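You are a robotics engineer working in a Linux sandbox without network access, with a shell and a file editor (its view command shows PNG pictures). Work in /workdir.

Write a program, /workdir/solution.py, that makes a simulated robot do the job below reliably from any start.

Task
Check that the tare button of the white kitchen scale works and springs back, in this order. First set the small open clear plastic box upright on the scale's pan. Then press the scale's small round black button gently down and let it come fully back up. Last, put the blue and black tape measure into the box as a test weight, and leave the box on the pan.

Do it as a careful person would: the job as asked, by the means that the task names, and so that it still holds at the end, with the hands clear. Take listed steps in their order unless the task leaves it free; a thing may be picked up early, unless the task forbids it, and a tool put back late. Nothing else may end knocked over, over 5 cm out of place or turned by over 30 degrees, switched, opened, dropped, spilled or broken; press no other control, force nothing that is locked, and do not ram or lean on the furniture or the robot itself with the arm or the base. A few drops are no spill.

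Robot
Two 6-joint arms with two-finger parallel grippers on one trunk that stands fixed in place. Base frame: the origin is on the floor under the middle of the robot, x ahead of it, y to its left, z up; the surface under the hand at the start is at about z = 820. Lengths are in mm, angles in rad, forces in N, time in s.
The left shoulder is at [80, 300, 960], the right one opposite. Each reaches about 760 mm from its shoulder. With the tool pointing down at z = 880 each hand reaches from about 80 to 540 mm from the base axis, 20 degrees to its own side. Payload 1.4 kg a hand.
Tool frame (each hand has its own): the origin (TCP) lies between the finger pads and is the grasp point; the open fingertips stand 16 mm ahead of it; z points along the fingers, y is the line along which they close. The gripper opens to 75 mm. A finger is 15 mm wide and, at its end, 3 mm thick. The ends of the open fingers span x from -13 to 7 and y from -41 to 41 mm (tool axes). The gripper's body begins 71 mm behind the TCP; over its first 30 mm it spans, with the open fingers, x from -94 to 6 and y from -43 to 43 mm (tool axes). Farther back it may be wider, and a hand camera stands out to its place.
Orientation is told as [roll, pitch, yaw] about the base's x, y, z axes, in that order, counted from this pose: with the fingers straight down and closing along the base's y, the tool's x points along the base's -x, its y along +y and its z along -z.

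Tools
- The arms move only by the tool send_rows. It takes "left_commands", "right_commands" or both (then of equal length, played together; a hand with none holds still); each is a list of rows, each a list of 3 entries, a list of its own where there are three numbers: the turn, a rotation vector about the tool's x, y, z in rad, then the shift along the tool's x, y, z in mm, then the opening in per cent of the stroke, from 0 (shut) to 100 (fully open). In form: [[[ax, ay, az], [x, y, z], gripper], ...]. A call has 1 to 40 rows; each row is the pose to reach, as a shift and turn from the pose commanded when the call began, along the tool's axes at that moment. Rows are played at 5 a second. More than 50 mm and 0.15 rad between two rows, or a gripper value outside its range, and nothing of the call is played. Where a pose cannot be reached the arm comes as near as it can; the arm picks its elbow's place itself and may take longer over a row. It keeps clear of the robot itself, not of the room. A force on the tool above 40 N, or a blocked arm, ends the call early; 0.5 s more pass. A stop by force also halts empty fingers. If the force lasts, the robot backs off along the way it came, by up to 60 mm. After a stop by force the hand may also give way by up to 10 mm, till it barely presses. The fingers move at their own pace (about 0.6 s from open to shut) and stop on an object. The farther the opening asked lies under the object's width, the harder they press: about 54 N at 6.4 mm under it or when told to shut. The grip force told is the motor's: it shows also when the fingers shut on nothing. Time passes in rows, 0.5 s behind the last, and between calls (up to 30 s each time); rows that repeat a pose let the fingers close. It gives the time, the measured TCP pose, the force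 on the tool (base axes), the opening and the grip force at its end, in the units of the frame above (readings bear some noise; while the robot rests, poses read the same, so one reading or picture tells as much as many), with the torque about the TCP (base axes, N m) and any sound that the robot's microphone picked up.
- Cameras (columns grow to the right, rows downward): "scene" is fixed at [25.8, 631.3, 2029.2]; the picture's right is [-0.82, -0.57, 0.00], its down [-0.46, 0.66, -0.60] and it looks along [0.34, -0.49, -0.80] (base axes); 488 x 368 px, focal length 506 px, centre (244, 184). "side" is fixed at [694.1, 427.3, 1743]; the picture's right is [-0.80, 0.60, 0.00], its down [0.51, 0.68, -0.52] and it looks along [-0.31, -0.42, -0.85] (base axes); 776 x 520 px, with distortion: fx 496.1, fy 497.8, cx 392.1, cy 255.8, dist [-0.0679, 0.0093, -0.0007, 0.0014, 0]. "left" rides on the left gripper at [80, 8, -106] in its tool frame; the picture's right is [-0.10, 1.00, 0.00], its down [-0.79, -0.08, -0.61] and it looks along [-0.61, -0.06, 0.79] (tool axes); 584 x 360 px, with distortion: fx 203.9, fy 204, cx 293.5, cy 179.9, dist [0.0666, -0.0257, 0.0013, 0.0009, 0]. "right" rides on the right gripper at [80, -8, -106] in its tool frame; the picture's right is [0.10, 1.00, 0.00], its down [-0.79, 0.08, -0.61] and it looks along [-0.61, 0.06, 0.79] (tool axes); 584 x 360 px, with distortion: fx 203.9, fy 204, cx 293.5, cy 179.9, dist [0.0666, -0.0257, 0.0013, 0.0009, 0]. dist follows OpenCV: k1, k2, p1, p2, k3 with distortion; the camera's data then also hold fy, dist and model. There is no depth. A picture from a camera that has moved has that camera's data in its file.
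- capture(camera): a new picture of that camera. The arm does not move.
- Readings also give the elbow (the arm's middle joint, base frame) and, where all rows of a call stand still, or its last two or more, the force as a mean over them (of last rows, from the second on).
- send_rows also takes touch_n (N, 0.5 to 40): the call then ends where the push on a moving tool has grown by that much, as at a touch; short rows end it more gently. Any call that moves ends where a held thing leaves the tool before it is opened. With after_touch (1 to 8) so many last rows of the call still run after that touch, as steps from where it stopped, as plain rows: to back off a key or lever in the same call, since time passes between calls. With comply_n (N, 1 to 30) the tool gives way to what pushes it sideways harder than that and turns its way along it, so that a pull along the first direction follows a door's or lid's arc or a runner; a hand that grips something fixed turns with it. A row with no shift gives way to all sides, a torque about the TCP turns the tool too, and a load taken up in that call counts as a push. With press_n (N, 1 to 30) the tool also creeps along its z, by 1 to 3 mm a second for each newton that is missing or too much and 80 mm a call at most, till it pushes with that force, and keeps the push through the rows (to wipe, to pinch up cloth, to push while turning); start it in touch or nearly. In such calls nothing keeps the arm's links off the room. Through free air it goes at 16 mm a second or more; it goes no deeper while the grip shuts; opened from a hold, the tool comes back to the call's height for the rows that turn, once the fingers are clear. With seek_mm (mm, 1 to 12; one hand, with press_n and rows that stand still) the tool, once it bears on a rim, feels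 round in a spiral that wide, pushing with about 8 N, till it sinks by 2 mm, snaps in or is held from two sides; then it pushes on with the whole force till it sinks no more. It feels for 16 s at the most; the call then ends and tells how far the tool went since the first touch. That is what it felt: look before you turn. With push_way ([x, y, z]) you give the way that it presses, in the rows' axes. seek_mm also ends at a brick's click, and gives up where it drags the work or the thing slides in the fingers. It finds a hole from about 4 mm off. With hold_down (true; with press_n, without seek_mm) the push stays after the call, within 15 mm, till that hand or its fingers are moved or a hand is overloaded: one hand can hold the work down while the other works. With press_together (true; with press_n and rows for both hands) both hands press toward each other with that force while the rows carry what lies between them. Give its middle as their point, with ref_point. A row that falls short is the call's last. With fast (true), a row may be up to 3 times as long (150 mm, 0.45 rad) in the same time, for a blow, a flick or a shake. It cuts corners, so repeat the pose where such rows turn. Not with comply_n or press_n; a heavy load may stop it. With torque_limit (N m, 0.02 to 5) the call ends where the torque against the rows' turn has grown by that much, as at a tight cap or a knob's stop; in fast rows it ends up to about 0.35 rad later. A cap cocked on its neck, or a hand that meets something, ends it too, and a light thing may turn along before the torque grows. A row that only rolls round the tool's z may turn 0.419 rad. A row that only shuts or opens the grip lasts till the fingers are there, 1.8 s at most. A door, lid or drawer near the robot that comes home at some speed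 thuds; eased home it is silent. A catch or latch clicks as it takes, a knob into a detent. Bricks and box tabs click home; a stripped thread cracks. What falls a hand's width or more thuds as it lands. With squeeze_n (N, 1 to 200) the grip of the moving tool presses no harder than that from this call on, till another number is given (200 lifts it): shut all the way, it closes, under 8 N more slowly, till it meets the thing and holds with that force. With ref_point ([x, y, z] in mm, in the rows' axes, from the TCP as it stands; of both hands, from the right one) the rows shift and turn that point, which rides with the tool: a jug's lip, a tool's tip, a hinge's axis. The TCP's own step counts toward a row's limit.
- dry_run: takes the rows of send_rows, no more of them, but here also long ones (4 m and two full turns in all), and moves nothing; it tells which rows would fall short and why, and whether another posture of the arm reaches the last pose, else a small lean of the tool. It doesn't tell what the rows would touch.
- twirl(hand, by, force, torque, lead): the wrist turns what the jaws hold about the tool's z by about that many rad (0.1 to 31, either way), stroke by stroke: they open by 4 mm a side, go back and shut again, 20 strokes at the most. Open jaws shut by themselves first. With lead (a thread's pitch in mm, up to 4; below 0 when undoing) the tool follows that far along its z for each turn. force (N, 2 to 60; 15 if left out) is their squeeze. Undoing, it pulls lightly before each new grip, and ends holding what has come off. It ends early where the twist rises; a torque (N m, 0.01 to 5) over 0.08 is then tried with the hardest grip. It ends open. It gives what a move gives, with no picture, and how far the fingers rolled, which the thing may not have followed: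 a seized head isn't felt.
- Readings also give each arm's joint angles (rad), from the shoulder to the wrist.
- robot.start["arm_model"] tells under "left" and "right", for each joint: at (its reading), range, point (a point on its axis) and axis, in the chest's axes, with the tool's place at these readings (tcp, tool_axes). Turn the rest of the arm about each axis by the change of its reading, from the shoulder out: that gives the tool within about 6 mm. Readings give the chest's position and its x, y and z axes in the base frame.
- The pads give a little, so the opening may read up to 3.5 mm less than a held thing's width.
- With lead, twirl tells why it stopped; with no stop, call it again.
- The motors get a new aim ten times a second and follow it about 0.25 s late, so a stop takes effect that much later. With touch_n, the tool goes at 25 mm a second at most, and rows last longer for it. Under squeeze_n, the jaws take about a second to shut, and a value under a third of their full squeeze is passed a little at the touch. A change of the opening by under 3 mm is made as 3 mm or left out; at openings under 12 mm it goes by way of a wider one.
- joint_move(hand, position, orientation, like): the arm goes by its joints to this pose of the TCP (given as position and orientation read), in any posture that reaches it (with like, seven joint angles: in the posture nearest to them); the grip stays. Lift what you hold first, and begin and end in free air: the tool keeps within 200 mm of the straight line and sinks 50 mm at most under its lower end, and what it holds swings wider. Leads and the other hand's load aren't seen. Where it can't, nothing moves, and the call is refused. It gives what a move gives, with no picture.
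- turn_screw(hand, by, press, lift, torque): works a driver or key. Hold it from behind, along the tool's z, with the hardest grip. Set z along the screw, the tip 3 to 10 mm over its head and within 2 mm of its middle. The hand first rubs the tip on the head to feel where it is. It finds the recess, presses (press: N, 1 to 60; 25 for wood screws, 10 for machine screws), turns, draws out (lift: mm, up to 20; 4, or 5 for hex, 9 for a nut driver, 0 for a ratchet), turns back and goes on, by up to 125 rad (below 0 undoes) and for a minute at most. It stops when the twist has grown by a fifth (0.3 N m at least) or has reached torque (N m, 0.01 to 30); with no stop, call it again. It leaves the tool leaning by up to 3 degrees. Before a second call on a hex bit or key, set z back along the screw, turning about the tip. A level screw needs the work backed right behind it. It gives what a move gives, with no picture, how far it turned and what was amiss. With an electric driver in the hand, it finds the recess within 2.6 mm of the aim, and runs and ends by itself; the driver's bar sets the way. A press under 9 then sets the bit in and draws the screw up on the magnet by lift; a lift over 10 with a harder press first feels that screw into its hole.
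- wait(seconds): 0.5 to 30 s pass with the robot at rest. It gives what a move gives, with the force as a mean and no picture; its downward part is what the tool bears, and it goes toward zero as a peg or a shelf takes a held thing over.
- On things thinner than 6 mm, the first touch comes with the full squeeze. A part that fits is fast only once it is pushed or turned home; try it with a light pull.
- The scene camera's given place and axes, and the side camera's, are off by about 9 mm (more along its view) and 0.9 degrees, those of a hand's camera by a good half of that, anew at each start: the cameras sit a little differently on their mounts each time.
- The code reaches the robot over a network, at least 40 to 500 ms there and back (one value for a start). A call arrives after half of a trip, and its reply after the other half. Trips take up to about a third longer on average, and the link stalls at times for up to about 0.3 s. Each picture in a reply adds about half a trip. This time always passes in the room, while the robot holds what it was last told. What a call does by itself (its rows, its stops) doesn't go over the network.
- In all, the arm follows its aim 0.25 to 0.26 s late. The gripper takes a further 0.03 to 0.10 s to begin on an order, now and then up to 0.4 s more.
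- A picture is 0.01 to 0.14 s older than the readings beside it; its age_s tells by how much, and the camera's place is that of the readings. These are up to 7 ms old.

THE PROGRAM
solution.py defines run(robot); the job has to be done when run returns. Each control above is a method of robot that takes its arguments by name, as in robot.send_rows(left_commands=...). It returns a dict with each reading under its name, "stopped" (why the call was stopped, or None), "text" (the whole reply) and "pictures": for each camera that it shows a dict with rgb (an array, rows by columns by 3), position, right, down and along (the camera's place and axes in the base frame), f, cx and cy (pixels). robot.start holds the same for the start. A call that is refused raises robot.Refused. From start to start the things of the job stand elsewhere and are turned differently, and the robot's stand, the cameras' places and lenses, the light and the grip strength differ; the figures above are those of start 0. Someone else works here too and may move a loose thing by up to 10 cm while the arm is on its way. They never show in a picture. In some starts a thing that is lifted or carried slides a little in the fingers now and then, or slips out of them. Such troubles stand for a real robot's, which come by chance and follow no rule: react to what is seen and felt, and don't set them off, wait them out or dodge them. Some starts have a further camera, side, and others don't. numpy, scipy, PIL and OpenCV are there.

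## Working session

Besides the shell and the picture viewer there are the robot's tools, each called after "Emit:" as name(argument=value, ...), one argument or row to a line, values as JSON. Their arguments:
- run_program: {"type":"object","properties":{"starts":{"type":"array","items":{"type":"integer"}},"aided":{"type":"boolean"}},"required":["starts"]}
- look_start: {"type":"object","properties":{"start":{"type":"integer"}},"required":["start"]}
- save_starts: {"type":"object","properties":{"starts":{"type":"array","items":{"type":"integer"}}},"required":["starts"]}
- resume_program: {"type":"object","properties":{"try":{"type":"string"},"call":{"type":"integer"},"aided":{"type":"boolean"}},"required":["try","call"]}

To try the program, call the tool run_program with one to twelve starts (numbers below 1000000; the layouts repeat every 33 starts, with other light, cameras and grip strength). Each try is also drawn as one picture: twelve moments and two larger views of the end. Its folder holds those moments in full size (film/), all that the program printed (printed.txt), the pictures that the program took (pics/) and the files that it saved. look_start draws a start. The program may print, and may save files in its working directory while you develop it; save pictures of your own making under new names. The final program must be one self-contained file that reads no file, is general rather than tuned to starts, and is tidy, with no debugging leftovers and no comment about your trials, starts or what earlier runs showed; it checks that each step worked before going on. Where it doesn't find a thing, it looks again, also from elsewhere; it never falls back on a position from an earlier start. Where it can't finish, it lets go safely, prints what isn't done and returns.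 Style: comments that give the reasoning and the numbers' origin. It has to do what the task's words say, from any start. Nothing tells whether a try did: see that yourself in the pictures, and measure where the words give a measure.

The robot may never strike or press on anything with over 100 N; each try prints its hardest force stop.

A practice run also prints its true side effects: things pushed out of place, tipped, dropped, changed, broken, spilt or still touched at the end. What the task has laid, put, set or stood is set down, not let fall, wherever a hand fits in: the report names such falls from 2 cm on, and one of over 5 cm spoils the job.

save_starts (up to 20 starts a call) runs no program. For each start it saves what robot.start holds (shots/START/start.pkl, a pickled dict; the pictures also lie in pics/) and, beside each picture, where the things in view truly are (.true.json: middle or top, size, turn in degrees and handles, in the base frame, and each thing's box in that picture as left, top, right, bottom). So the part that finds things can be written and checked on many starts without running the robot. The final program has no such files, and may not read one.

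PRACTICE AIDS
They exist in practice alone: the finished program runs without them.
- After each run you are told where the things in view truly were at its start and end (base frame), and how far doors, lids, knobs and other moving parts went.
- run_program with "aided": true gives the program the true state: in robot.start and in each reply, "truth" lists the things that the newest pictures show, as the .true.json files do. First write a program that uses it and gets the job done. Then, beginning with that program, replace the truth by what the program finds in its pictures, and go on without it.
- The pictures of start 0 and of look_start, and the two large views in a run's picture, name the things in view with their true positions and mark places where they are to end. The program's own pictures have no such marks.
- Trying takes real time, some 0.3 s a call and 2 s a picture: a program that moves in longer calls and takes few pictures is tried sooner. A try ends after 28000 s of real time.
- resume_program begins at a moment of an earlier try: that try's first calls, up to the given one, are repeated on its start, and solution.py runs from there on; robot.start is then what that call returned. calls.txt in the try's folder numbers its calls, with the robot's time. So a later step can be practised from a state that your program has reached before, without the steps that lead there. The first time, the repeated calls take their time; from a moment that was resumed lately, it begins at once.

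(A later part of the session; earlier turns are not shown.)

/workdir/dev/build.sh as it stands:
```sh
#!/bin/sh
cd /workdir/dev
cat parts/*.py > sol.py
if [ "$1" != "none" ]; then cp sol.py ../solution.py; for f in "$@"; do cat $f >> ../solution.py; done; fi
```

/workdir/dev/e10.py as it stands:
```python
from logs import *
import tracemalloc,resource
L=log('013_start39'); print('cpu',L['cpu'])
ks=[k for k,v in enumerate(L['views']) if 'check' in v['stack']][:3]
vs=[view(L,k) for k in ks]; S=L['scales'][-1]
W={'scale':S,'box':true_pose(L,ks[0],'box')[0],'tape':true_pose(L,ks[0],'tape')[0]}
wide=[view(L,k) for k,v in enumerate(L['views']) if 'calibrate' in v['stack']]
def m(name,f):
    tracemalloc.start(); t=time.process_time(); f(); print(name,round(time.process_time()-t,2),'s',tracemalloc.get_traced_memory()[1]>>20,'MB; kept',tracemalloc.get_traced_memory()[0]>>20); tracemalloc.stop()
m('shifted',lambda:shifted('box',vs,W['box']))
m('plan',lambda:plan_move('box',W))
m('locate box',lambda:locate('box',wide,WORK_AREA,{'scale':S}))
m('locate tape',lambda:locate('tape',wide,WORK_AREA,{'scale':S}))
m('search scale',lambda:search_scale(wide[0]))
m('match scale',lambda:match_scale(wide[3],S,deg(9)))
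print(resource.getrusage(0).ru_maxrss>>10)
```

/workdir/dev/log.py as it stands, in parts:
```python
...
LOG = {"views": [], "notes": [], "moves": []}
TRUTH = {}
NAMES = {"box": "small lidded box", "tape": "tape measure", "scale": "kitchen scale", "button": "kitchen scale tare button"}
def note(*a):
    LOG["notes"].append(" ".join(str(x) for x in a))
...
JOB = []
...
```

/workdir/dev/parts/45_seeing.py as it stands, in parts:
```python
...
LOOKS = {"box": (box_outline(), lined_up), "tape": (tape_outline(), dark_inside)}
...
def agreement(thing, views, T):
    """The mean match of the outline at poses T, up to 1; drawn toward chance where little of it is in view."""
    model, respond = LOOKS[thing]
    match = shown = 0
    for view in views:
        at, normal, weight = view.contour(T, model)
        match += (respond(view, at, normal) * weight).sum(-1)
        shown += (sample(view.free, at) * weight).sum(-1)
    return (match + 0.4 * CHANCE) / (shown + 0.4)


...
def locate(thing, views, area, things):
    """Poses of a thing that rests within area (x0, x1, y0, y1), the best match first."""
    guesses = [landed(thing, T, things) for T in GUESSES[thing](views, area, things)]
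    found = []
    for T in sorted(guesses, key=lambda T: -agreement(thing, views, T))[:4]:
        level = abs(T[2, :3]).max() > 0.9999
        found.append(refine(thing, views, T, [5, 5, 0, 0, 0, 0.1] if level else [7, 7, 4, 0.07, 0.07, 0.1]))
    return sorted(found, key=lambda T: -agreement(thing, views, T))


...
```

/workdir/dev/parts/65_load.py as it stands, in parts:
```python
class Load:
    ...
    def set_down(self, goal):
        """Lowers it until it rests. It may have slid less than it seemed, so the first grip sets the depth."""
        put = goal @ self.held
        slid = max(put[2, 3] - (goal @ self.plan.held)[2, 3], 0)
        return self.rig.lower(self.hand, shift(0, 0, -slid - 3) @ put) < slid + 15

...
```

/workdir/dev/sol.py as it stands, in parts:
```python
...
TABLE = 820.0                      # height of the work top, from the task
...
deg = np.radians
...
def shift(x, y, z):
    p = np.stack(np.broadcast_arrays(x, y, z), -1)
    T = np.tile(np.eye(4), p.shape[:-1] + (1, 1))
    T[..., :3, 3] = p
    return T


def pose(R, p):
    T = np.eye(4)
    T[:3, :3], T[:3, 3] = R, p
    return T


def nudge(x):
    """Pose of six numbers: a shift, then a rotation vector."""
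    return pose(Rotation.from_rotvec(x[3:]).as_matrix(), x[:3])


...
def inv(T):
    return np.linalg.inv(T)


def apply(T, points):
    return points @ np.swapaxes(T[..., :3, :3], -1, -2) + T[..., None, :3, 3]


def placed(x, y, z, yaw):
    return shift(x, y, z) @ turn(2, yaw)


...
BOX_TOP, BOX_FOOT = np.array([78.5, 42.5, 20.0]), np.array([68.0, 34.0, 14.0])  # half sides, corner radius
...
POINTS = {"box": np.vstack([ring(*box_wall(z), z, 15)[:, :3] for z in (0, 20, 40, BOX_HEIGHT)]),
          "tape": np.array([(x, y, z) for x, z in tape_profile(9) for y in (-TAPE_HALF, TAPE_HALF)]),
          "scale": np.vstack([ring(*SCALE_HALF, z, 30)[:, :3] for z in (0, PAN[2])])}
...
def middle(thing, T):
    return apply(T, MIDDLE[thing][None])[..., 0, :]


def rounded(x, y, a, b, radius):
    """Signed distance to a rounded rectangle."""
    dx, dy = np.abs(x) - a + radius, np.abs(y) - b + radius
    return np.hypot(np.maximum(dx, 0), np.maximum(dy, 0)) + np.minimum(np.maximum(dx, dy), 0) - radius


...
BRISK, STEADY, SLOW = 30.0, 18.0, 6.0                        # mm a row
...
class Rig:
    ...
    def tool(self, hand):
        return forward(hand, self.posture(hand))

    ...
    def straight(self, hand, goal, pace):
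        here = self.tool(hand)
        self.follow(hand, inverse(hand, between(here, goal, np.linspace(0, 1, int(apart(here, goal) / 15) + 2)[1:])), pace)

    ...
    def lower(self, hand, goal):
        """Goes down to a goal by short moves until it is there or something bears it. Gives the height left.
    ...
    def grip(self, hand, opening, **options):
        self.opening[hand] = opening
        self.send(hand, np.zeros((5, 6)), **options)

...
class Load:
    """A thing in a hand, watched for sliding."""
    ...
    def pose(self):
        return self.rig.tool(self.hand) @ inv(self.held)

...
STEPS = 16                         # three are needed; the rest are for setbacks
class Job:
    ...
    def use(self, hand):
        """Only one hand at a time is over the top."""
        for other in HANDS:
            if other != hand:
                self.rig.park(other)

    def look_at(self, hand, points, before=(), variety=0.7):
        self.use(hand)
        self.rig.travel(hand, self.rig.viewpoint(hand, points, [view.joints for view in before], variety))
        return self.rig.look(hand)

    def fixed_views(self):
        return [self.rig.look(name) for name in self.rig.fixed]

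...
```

```bash
cd /workdir/dev; export OMP_NUM_THREADS=1; python - <<'E'
import re
def sub(f,a,b):
    s=open('parts/'+f).read(); assert a in s,(f,a); open('parts/'+f,'w').write(s.replace(a,b))
sub('45_seeing.py',"""    model, respond = LOOKS[thing]
    match = shown = 0
""","""    if T.ndim == 3 and len(T) > 200:  # a few at a time, to spare memory
        return np.concatenate([agreement(thing, views, part) for part in np.array_split(T, len(T) // 100)])
    model, respond = LOOKS[thing]
    match = shown = 0
""")
sub('45_seeing.py',"""    return sorted(found, key=lambda T: -agreement(thing, views, T))
""","""    found.sort(key=lambda T: -agreement(thing, views, T))
    for view in views:
        view.cache.clear()
    return found
""")
sub('65_load.py',"""        return self.rig.lower(self.hand, shift(0, 0, -slid - 3) @ put) < slid + 15""","""        return self.rig.lower(self.hand, shift(0, 0, -slid - 3) @ put) < slid + 25""")
E
./build.sh none; python e10.py; rm -rf /workdir/runs/00[3-5]*/pics /workdir/runs/00[3-9]*/film
```

```text
cpu 38.130654318
shifted 1.23 s 20 MB; kept 12
plan 0.74 s 22 MB; kept 0
locate box 9.78 s 80 MB; kept 0
locate tape 6.0 s 77 MB; kept 0
search scale 0.61 s 26 MB; kept 1
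match scale 0.37 s 37 MB; kept 1
272
```

```bash
cd /workdir/dev
cat > trouble.py <<'E'

# ======== DEV: let go on purpose, to practise the recovery. start = 33 * 100 * mode + layout (+ 33 * n)
import os as _os
_N = int(_os.getcwd().split("start")[-1]); _MODE = _N // 3300; _DONE = []
_watch = Load.watch
def _watch2(self):
    rig, job = self.rig, JOB[0]
    if not _DONE:
        m, S = middle(self.thing, self.pose()), job.things["scale"]
        side = abs(m[1] - S[1, 3]); fire = False
        if self.thing == "tape":
            x, y, _ = apply(inv(job.things["box"]), m[None])[0]; rim = rounded(x, y, *BOX_TOP)
            if _MODE == 1:   # topple it on the table
                T = rig.tool(self.hand); at = shift(*m); ax = self.pose()[:3, 0]
                rig.straight(self.hand, at @ nudge(np.r_[0, 0, 8, ax * deg(38) * -np.sign(np.cross(ax, self.pose()[:3, 2])[2] + 1e-9)]) @ inv(at) @ T, SLOW); fire = True
            if _MODE == 2: fire = rim < 75    # beside the box
            if _MODE == 3: fire = rim < 45    # at the box's wall
            if _MODE == 4: fire = rim < 15    # on the rim
        else:
            if _MODE == 5: fire = side < 190  # on the table
            if _MODE == 6: fire = side < 130  # on the scale's edge
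            if _MODE == 7: fire = side < 80
        if fire:
            _DONE.append(1); note("TROUBLE", _MODE, m)
            rig.grip(self.hand, 60 if self.thing == "tape" else 25); rig.grip(self.hand, 0)
    return _watch(self)
Load.watch = _watch2
E
./build.sh log.py trouble.py; python -c "
for m,l in [(1,0),(1,5),(1,9),(2,1),(2,12),(3,7),(3,11),(4,20),(4,22),(4,6)]: print(3300*m+l,end=', ')"
```

```text
3300, 3305, 3309, 6601, 6612, 9907, 9911, 13220, 13222, 13206, 
```

Emit:
run_program(
  starts=[3300,3305,3309,6601,6612,9907,9911,13220,13222,13206],
  aided=true,
)

```text
start 3300: the program ran to its end; ended at 436 s after 218 calls; force stops 0; side effects: none; picture: runs/014_start3300/film.png
truly, at the start (base frame, mm): small lidded box middle [534.0, -248.0, 850.0], turned -111.0 degrees; kitchen scale pan top [525.0, 70.0, 838.0], turned -90.0 degrees; kitchen scale tare button middle [421.0, 15.0, 839.0], slid to -0.0 (shut 0.0, open 2.0); tape measure middle [542.0, 339.0, 853.0], turned -75.0 degrees; marker pen middle [477.0, 500.0, 829.0], turned 90.0 degrees; kitchen scale middle [507.0, 70.0, 829.0], turned -90.0 degrees; glass storage jar middle [737.0, -130.0, 886.0], turned 90.0 degrees; lid middle [737.0, -130.0, 954.0], turned 90.0 degrees; thread cone middle [795.0, 315.0, 879.0], turned 90.0 degrees; wide funnel middle [697.0, 30.0, 857.0], turned 90.0 degrees; top packing chest drawer middle [585.0, 0.0, 644.0], slid to 0.0 (shut 0.0, open 368.0); thread cone middle [820.0, 230.0, 879.0], turned 90.0 degrees; desk lamp cord middle [829.0, -377.0, 848.0]; thread cone middle [820.0, 420.0, 879.0], turned 90.0 degrees; thread cone middle [795.0, 505.0, 879.0], turned 90.0 degrees
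truly, at the end (base frame, mm): small lidded box middle [520.0, 72.0, 868.0], turned -80.0 degrees; kitchen scale pan top [525.0, 70.0, 838.0], turned -90.0 degrees; kitchen scale tare button middle [421.0, 15.0, 839.0], slid to -0.0 (shut 0.0, open 2.0); tape measure middle [514.0, 72.0, 875.0], turned -79.0 degrees; marker pen middle [477.0, 500.0, 829.0], turned 90.0 degrees
truly, parts that move: kitchen scale tare button slides from 0 (shut) to 2 (open) mm: -0 at the start, -0 to 2 on the way, -0 at the end; top packing chest drawer slides from 0 (shut) to 368 (open) mm: 0 at the start, 0 to 0 on the way, 0 at the end
The tare button sprang back, and the display shows zero.
Looking again, because the tape slipped out of the fingers.
Done: the box is on the pan, tared, with the tape measure in it.

start 3305: the program ran to its end; ended at 825 s after 396 calls; force stops 0; side effects: none; picture: runs/014_start3305/film.png
truly, at the start (base frame, mm): small lidded box middle [591.0, -204.0, 850.0], turned -134.0 degrees; kitchen scale pan top [568.0, 29.0, 838.0], turned -90.0 degrees; kitchen scale tare button middle [464.0, -26.0, 839.0], slid to -0.0 (shut 0.0, open 2.0); tape measure middle [480.0, 195.0, 853.0], turned 3.0 degrees; marker pen middle [520.0, 459.0, 829.0], turned 90.0 degrees; kitchen scale middle [550.0, 29.0, 829.0], turned -90.0 degrees; top packing chest drawer middle [585.0, -100.0, 644.0], slid to 0.0 (shut 0.0, open 368.0); glass storage jar middle [780.0, -171.0, 886.0], turned 90.0 degrees; thread cone middle [795.0, 215.0, 879.0], turned 90.0 degrees; lid middle [780.0, -171.0, 954.0], turned 90.0 degrees; thread cone middle [795.0, 405.0, 879.0], turned 90.0 degrees; thread cone middle [820.0, 320.0, 879.0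], turned 90.0 degrees; wide funnel middle [740.0, -11.0, 857.0], turned 90.0 degrees
truly, at the end (base frame, mm): small lidded box middle [563.0, 28.0, 868.0], turned -139.0 degrees; kitchen scale pan top [568.0, 29.0, 838.0], turned -90.0 degrees; kitchen scale tare button middle [464.0, -26.0, 839.0], slid to -0.0 (shut 0.0, open 2.0); tape measure middle [562.0, 27.0, 859.0], turned 41.0 degrees; marker pen middle [520.0, 459.0, 829.0], turned 90.0 degrees
truly, parts that move: kitchen scale tare button slides from 0 (shut) to 2 (open) mm: -0 at the start, -0 to 2 on the way, -0 at the end; top packing chest drawer slides from 0 (shut) to 368 (open) mm: 0 at the start, 0 to 0 on the way, 0 at the end; left packing chest door turns from 0 (shut) to 108 (open) degrees: 0 at the start, 0 to 0 on the way, 0 at the end
The tare button sprang back, and the display shows zero.
Looking again, because the tape slipped out of the fingers.
The tare button sprang back, and the display shows zero.
Looking again, because the fingers did not shut on the tape.
Looking again, because the left arm stopped: stopped in row 7 (left hand): the held thing left the tool; the commanded pose is now the measured one.
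Looking again, because the fingers did not shut on the tape.
Looking again, because something is in the fingers' way to the tape.
Done: the box is on the pan, tared, with the tape measure in it.

start 3309: the program ran to its end; ended at 591 s after 260 calls; force stops 0; side effects: none; picture: runs/014_start3309/film.png
truly, at the start (base frame, mm): small lidded box middle [589.0, -241.0, 850.0], turned 154.0 degrees; kitchen scale pan top [601.0, 70.0, 838.0], turned -90.0 degrees; kitchen scale tare button middle [497.0, 15.0, 839.0], slid to -0.0 (shut 0.0, open 2.0); tape measure middle [470.0, 340.0, 853.0], turned -108.0 degrees; marker pen middle [553.0, 500.0, 829.0], turned 90.0 degrees; kitchen scale middle [583.0, 70.0, 829.0], turned -90.0 degrees; thread cone middle [795.0, 315.0, 879.0], turned 90.0 degrees; top packing chest drawer middle [585.0, 0.0, 644.0], slid to 0.0 (shut 0.0, open 368.0); thread cone middle [820.0, 230.0, 879.0], turned 90.0 degrees; thread cone middle [820.0, 420.0, 879.0], turned 90.0 degrees; desk lamp cord middle [829.0, -377.0, 848.0]; thread cone middle [795.0, 505.0, 879.0], turned 90.0 degrees
truly, at the end (base frame, mm): small lidded box middle [603.0, 68.0, 868.0], turned -180.0 degrees; kitchen scale pan top [601.0, 70.0, 838.0], turned -90.0 degrees; kitchen scale tare button middle [497.0, 15.0, 839.0], slid to -0.0 (shut 0.0, open 2.0); tape measure middle [604.0, 68.0, 875.0], turned -180.0 degrees; marker pen middle [553.0, 500.0, 829.0], turned 90.0 degrees
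truly, parts that move: kitchen scale tare button slides from 0 (shut) to 2 (open) mm: -0 at the start, -0 to 2 on the way, -0 at the end; top packing chest drawer slides from 0 (shut) to 368 (open) mm: 0 at the start, 0 to 0 on the way, 0 at the end
Looking again, because the box seems to have been moved.
The tare button sprang back, and the display shows zero.
Looking again, because the tape slipped out of the fingers.
Done: the box is on the pan, tared, with the tape measure in it.

start 6601: the program ran to its end; ended at 493 s after 239 calls; force stops 0; side effects: none; picture: runs/014_start6601/film.png
truly, at the start (base frame, mm): small lidded box middle [532.0, -213.0, 850.0], turned -125.0 degrees; kitchen scale pan top [518.0, 26.0, 838.0], turned -90.0 degrees; kitchen scale tare button middle [414.0, -29.0, 839.0], slid to -0.0 (shut 0.0, open 2.0); tape measure middle [582.0, 246.0, 853.0], turned -171.0 degrees; marker pen middle [470.0, 456.0, 829.0], turned 90.0 degrees; kitchen scale middle [500.0, 26.0, 829.0], turned -90.0 degrees; top packing chest drawer middle [535.0, -100.0, 644.0], slid to 0.0 (shut 0.0, open 368.0); glass storage jar middle [730.0, -174.0, 886.0], turned 90.0 degrees; lid middle [730.0, -174.0, 954.0], turned 90.0 degrees; thread cone middle [745.0, 215.0, 879.0], turned 90.0 degrees; thread cone middle [745.0, 405.0, 879.0], turned 90.0 degrees; thread cone middle [770.0, 320.0, 879.0], turned 90.0 degrees; wide funnel middle [690.0, -14.0, 857.0], turned 90.0 degrees; thread cone middle [770.0, 130.0, 879.0], turned 90.0 degrees; desk lamp cord middle [779.0, -477.0, 848.0]
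truly, at the end (base frame, mm): small lidded box middle [519.0, 13.0, 868.0], turned -170.0 degrees; kitchen scale pan top [518.0, 26.0, 838.0], turned -90.0 degrees; kitchen scale tare button middle [414.0, -29.0, 839.0], slid to -0.0 (shut 0.0, open 2.0); tape measure middle [520.0, 12.0, 858.0], turned -170.0 degrees; marker pen middle [470.0, 456.0, 829.0], turned 90.0 degrees
truly, parts that move: kitchen scale tare button slides from 0 (shut) to 2 (open) mm: -0 at the start, -0 to 2 on the way, -0 at the end; top packing chest drawer slides from 0 (shut) to 368 (open) mm: 0 at the start, 0 to 0 on the way, 0 at the end
The tare button sprang back, and the display shows zero.
Looking again, because the tape slipped out of the fingers.
Looking again, because something is in the fingers' way to the tape.
Done: the box is on the pan, tared, with the tape measure in it.

start 6612: the program ran to its end; ended at 442 s after 214 calls; force stops 0; side effects: none; picture: runs/014_start6612/film.png
truly, at the start (base frame, mm): small lidded box middle [448.0, -207.0, 850.0], turned 86.0 degrees; kitchen scale pan top [518.0, 20.0, 838.0], turned -90.0 degrees; kitchen scale tare button middle [414.0, -35.0, 839.0], slid to -0.0 (shut 0.0, open 2.0); tape measure middle [548.0, 351.0, 853.0], turned -3.0 degrees; marker pen middle [470.0, 450.0, 829.0], turned 90.0 degrees; kitchen scale middle [500.0, 20.0, 829.0], turned -90.0 degrees; thread cone middle [745.0, 315.0, 879.0], turned 90.0 degrees; thread cone middle [770.0, 230.0, 879.0], turned 90.0 degrees; thread cone middle [770.0, 420.0, 879.0], turned 90.0 degrees; thread cone middle [745.0, 505.0, 879.0], turned 90.0 degrees; top packing chest drawer middle [535.0, 0.0, 644.0], slid to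 0.0 (shut 0.0, open 368.0); wide funnel middle [690.0, -20.0, 857.0], turned 90.0 degrees; glass storage jar middle [730.0, -180.0, 886.0], turned 90.0 degrees; lid middle [730.0, -180.0, 954.0], turned 90.0 degrees
truly, at the end (base frame, mm): small lidded box middle [516.0, 22.0, 868.0], turned 110.0 degrees; kitchen scale pan top [518.0, 20.0, 838.0], turned -90.0 degrees; kitchen scale tare button middle [414.0, -35.0, 839.0], slid to -0.0 (shut 0.0, open 2.0); tape measure middle [515.0, 28.0, 875.0], turned -70.0 degrees; marker pen middle [470.0, 450.0, 829.0], turned 90.0 degrees
truly, parts that move: kitchen scale tare button slides from 0 (shut) to 2 (open) mm: -0 at the start, -0 to 2 on the way, -0 at the end; top packing chest drawer slides from 0 (shut) to 368 (open) mm: 0 at the start, 0 to 0 on the way, 0 at the end
The tare button sprang back, and the display shows zero.
Looking again, because the tape slipped out of the fingers.
Done: the box is on the pan, tared, with the tape measure in it.

start 9907: the program ran to its end; ended at 2000 s after 1039 calls; force stops 0; side effects: none; picture: runs/014_start9907/film.png
truly, at the start (base frame, mm): small lidded box middle [526.0, -282.0, 850.0], turned 154.0 degrees; kitchen scale pan top [518.0, -65.0, 838.0], turned -90.0 degrees; kitchen scale tare button middle [414.0, -120.0, 839.0], slid to -0.0 (shut 0.0, open 2.0); tape measure middle [567.0, 158.0, 853.0], turned -32.0 degrees; marker pen middle [470.0, 365.0, 829.0], turned 90.0 degrees; thread cone middle [745.0, 265.0, 879.0], turned 90.0 degrees; thread cone middle [770.0, 370.0, 879.0], turned 90.0 degrees; thread cone middle [745.0, 455.0, 879.0], turned 90.0 degrees; kitchen scale middle [500.0, -65.0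, 829.0], turned -90.0 degrees; thread cone middle [770.0, 180.0, 879.0], turned 90.0 degrees; desk lamp middle [651.0, -660.0, 1048.0], turned -70.0 degrees; top packing chest drawer middle [535.0, -50.0, 644.0], slid to 0.0 (shut 0.0, open 368.0)
truly, at the end (base frame, mm): small lidded box middle [524.0, -80.0, 868.0], turned -140.0 degrees; kitchen scale pan top [518.0, -65.0, 838.0], turned -90.0 degrees; kitchen scale tare button middle [414.0, -120.0, 839.0], slid to -0.0 (shut 0.0, open 2.0); tape measure middle [545.0, 89.0, 836.0], turned -33.0 degrees; marker pen middle [470.0, 365.0, 829.0], turned 90.0 degrees
truly, parts that move: kitchen scale tare button slides from 0 (shut) to 2 (open) mm: -0 at the start, -0 to 2 on the way, -0 at the end; top packing chest drawer slides from 0 (shut) to 368 (open) mm: 0 at the start, 0 to 0 on the way, 0 at the end; desk lamp switch slides from 0 (shut) to 2 (open) mm: -0 at the start, -0 to -0 on the way, -0 at the end
The tare button sprang back, and the display shows zero.
Looking again, because the tape slipped out of the fingers.
The tare button sprang back, and the display shows zero.
Looking again, because something is in the tape's way down.
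Looking again, because something is in the tape's way down.
Looking again, because something is in the tape's way down.
Looking again, because something is in the tape's way down.
Looking again, because something is in the tape's way down.
Looking again, because something is in the tape's way down.
Looking again, because something is in the tape's way down.
Looking again, because something is in the tape's way down.
Looking again, because something is in the tape's way down.
Looking again, because something is in the tape's way down.
Looking again, because something is in the tape's way down.
Not finished, because too many attempts have failed: the tape measure is not in the box.

start 9911: the program ran to its end; ended at 2035 s after 1252 calls; force stops 0; side effects: none; picture: runs/014_start9911/film.png
truly, at the start (base frame, mm): small lidded box middle [444.0, -190.0, 850.0], turned 5.0 degrees; kitchen scale pan top [518.0, 126.0, 838.0], turned -90.0 degrees; kitchen scale tare button middle [414.0, 71.0, 839.0], slid to -0.0 (shut 0.0, open 2.0); tape measure middle [628.0, 270.0, 853.0], turned -26.0 degrees; kitchen scale middle [500.0, 126.0, 829.0], turned -90.0 degrees; marker pen middle [470.0, 556.0, 829.0], turned 90.0 degrees; thread cone middle [745.0, 315.0, 879.0], turned 90.0 degrees; wide funnel middle [690.0, 86.0, 857.0], turned 90.0 degrees; thread cone middle [770.0, 230.0, 879.0], turned 90.0 degrees; thread cone middle [770.0, 420.0, 879.0], turned 90.0 degrees; desk lamp cord middle [779.0, -377.0, 848.0]; thread cone middle [745.0, 505.0, 879.0], turned 90.0 degrees; glass storage jar middle [730.0, -74.0, 886.0], turned 90.0 degrees; lid middle [730.0, -74.0, 954.0], turned 90.0 degrees; top packing chest drawer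 middle [535.0, 0.0, 644.0], slid to 0.0 (shut 0.0, open 368.0); desk lamp middle [651.0, -610.0, 1048.0], turned -70.0 degrees
truly, at the end (base frame, mm): small lidded box middle [514.0, 122.0, 868.0], turned 7.0 degrees; kitchen scale pan top [518.0, 126.0, 838.0], turned -90.0 degrees; kitchen scale tare button middle [414.0, 71.0, 839.0], slid to -0.0 (shut 0.0, open 2.0); tape measure middle [556.0, 287.0, 836.0], turned -14.0 degrees; marker pen middle [470.0, 556.0, 829.0], turned 90.0 degrees
truly, parts that move: kitchen scale tare button slides from 0 (shut) to 2 (open) mm: -0 at the start, -0 to 2 on the way, -0 at the end; top packing chest drawer slides from 0 (shut) to 368 (open) mm: 0 at the start, 0 to 0 on the way, 0 at the end; desk lamp switch slides from 0 (shut) to 2 (open) mm: -0 at the start, -0 to -0 on the way, -0 at the end
The tare button sprang back, and the display shows zero.
Looking again, because the tape slipped out of the fingers.
Looking again, because something is in the tape's way down.
Looking again, because something is in the tape's way down.
Looking again, because something is in the tape's way down.
Looking again, because something is in the tape's way down.
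Looking again, because something is in the tape's way down.
Looking again, because something is in the tape's way down.
Looking again, because something is in the tape's way down.
Looking again, because something is in the tape's way down.
Looking again, because something is in the tape's way down.
Looking again, because something is in the tape's way down.
Looking again, because something is in the tape's way down.
Looking again, because something is in the tape's way down.
Looking again, because something is in the tape's way down.
Not finished, because too many attempts have failed: the tape measure is not in the box.

start 13220: the program ran to its end; ended at 440 s after 198 calls; force stops 0; side effects: none; picture: runs/014_start13220/film.png
truly, at the start (base frame, mm): small lidded box middle [535.0, -270.0, 850.0], turned 108.0 degrees; kitchen scale pan top [536.0, -30.0, 838.0], turned -90.0 degrees; kitchen scale tare button middle [432.0, -85.0, 839.0], slid to -0.0 (shut 0.0, open 2.0); tape measure middle [485.0, 99.0, 853.0], turned 180.0 degrees; marker pen middle [488.0, 400.0, 829.0], turned 90.0 degrees; kitchen scale middle [518.0, -30.0, 829.0], turned -90.0 degrees; thread cone middle [795.0, 215.0, 879.0], turned 90.0 degrees; thread cone middle [795.0, 405.0, 879.0], turned 90.0 degrees; thread cone middle [820.0, 320.0, 879.0], turned 90.0 degrees
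truly, at the end (base frame, mm): small lidded box middle [540.0, -3.0, 868.0], turned 162.0 degrees; kitchen scale pan top [536.0, -30.0, 838.0], turned -90.0 degrees; kitchen scale tare button middle [432.0, -85.0, 839.0], slid to -0.0 (shut 0.0, open 2.0); tape measure middle [521.0, 3.0, 875.0], turned 162.0 degrees; marker pen middle [488.0, 400.0, 829.0], turned 90.0 degrees
truly, parts that move: kitchen scale tare button slides from 0 (shut) to 2 (open) mm: -0 at the start, -0 to 2 on the way, -0 at the end; top packing chest drawer slides from 0 (shut) to 368 (open) mm: 0 at the start, 0 to 0 on the way, 0 at the end
Looking again, because the box seems to have been moved.
The tare button sprang back, and the display shows zero.
Looking again, because the tape slipped out of the fingers.
Done: the box is on the pan, tared, with the tape measure in it.

start 13222: the program ran to its end; ended at 2169 s after 884 calls; force stops 0; side effects: none; picture: runs/014_start13222/film.png
truly, at the start (base frame, mm): small lidded box middle [538.0, -342.0, 850.0], turned 120.0 degrees; kitchen scale pan top [568.0, -13.0, 838.0], turned -90.0 degrees; kitchen scale tare button middle [464.0, -68.0, 839.0], slid to -0.0 (shut 0.0, open 2.0); tape measure middle [475.0, 223.0, 853.0], turned 164.0 degrees; marker pen middle [520.0, 417.0, 829.0], turned 90.0 degrees; kitchen scale middle [550.0, -13.0, 829.0], turned -90.0 degrees; thread cone middle [795.0, 265.0, 879.0], turned 90.0 degrees; thread cone middle [795.0, 455.0, 879.0], turned 90.0 degrees; thread cone middle [820.0, 370.0, 879.0], turned 90.0 degrees; thread cone middle [820.0, 180.0, 879.0], turned 90.0 degrees
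truly, at the end (base frame, mm): small lidded box middle [572.0, -15.0, 868.0], turned -133.0 degrees; kitchen scale pan top [568.0, -13.0, 838.0], turned -90.0 degrees; kitchen scale tare button middle [464.0, -68.0, 839.0], slid to -0.0 (shut 0.0, open 2.0); tape measure middle [551.0, 127.0, 836.0], turned 126.0 degrees; marker pen middle [520.0, 417.0, 829.0], turned 90.0 degrees
truly, parts that move: kitchen scale tare button slides from 0 (shut) to 2 (open) mm: -0 at the start, -0 to 2 on the way, -0 at the end; top packing chest drawer slides from 0 (shut) to 368 (open) mm: 0 at the start, 0 to 0 on the way, 0 at the end
Looking again, because the box seems to have been moved.
Looking again, because the box has slid to the fingertips.
The tare button sprang back, and the display shows zero.
Looking again, because the tape slipped out of the fingers.
Looking again, because the fingers did not shut on the tape.
Looking again, because the fingers did not shut on the tape.
Looking again, because the tape seems to have been moved.
Looking again, because the fingers did not shut on the tape.
The tare button sprang back, and the display shows zero.
Looking again, because something is in the tape's way down.
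Looking again, because the left arm stopped: stopped in row 6 (left hand): the held thing left the tool; the commanded pose is now the measured one.
Looking again, because something is in the tape's way down.
Looking again, because something is in the tape's way down.
Looking again, because something is in the tape's way down.
Not finished, because too many attempts have failed: the tape measure is not in the box.

start 13206: the program ran to its end; ended at 947 s after 348 calls; force stops 0; side effects: none; picture: runs/014_start13206/film.png
truly, at the start (base frame, mm): small lidded box middle [526.0, -284.0, 850.0], turned 121.0 degrees; kitchen scale pan top [585.0, -30.0, 838.0], turned -90.0 degrees; kitchen scale tare button middle [481.0, -85.0, 839.0], slid to -0.0 (shut 0.0, open 2.0); tape measure middle [601.0, 309.0, 853.0], turned -70.0 degrees; marker pen middle [537.0, 400.0, 829.0], turned 90.0 degrees; kitchen scale middle [567.0, -30.0, 829.0], turned -90.0 degrees
truly, at the end (base frame, mm): small lidded box middle [591.0, -23.0, 868.0], turned 142.0 degrees; kitchen scale pan top [585.0, -30.0, 838.0], turned -90.0 degrees; kitchen scale tare button middle [481.0, -85.0, 839.0], slid to -0.0 (shut 0.0, open 2.0); tape measure middle [602.0, -31.0, 887.0], turned -39.0 degrees; marker pen middle [537.0, 400.0, 829.0], turned 90.0 degrees
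truly, parts that move: kitchen scale tare button slides from 0 (shut) to 2 (open) mm: -0 at the start, -0 to 2 on the way, -0 at the end; top packing chest drawer slides from 0 (shut) to 368 (open) mm: 0 at the start, 0 to 0 on the way, 0 at the end; desk lamp switch slides from 0 (shut) to 2 (open) mm: -0 at the start, -0 to -0 on the way, -0 at the end
Looking again, because the box seems to have been moved.
The tare button sprang back, and the display shows zero.
Looking again, because the tape slipped out of the fingers.
Not finished, because the tape is not to be seen: the tape measure is not in the box.
```

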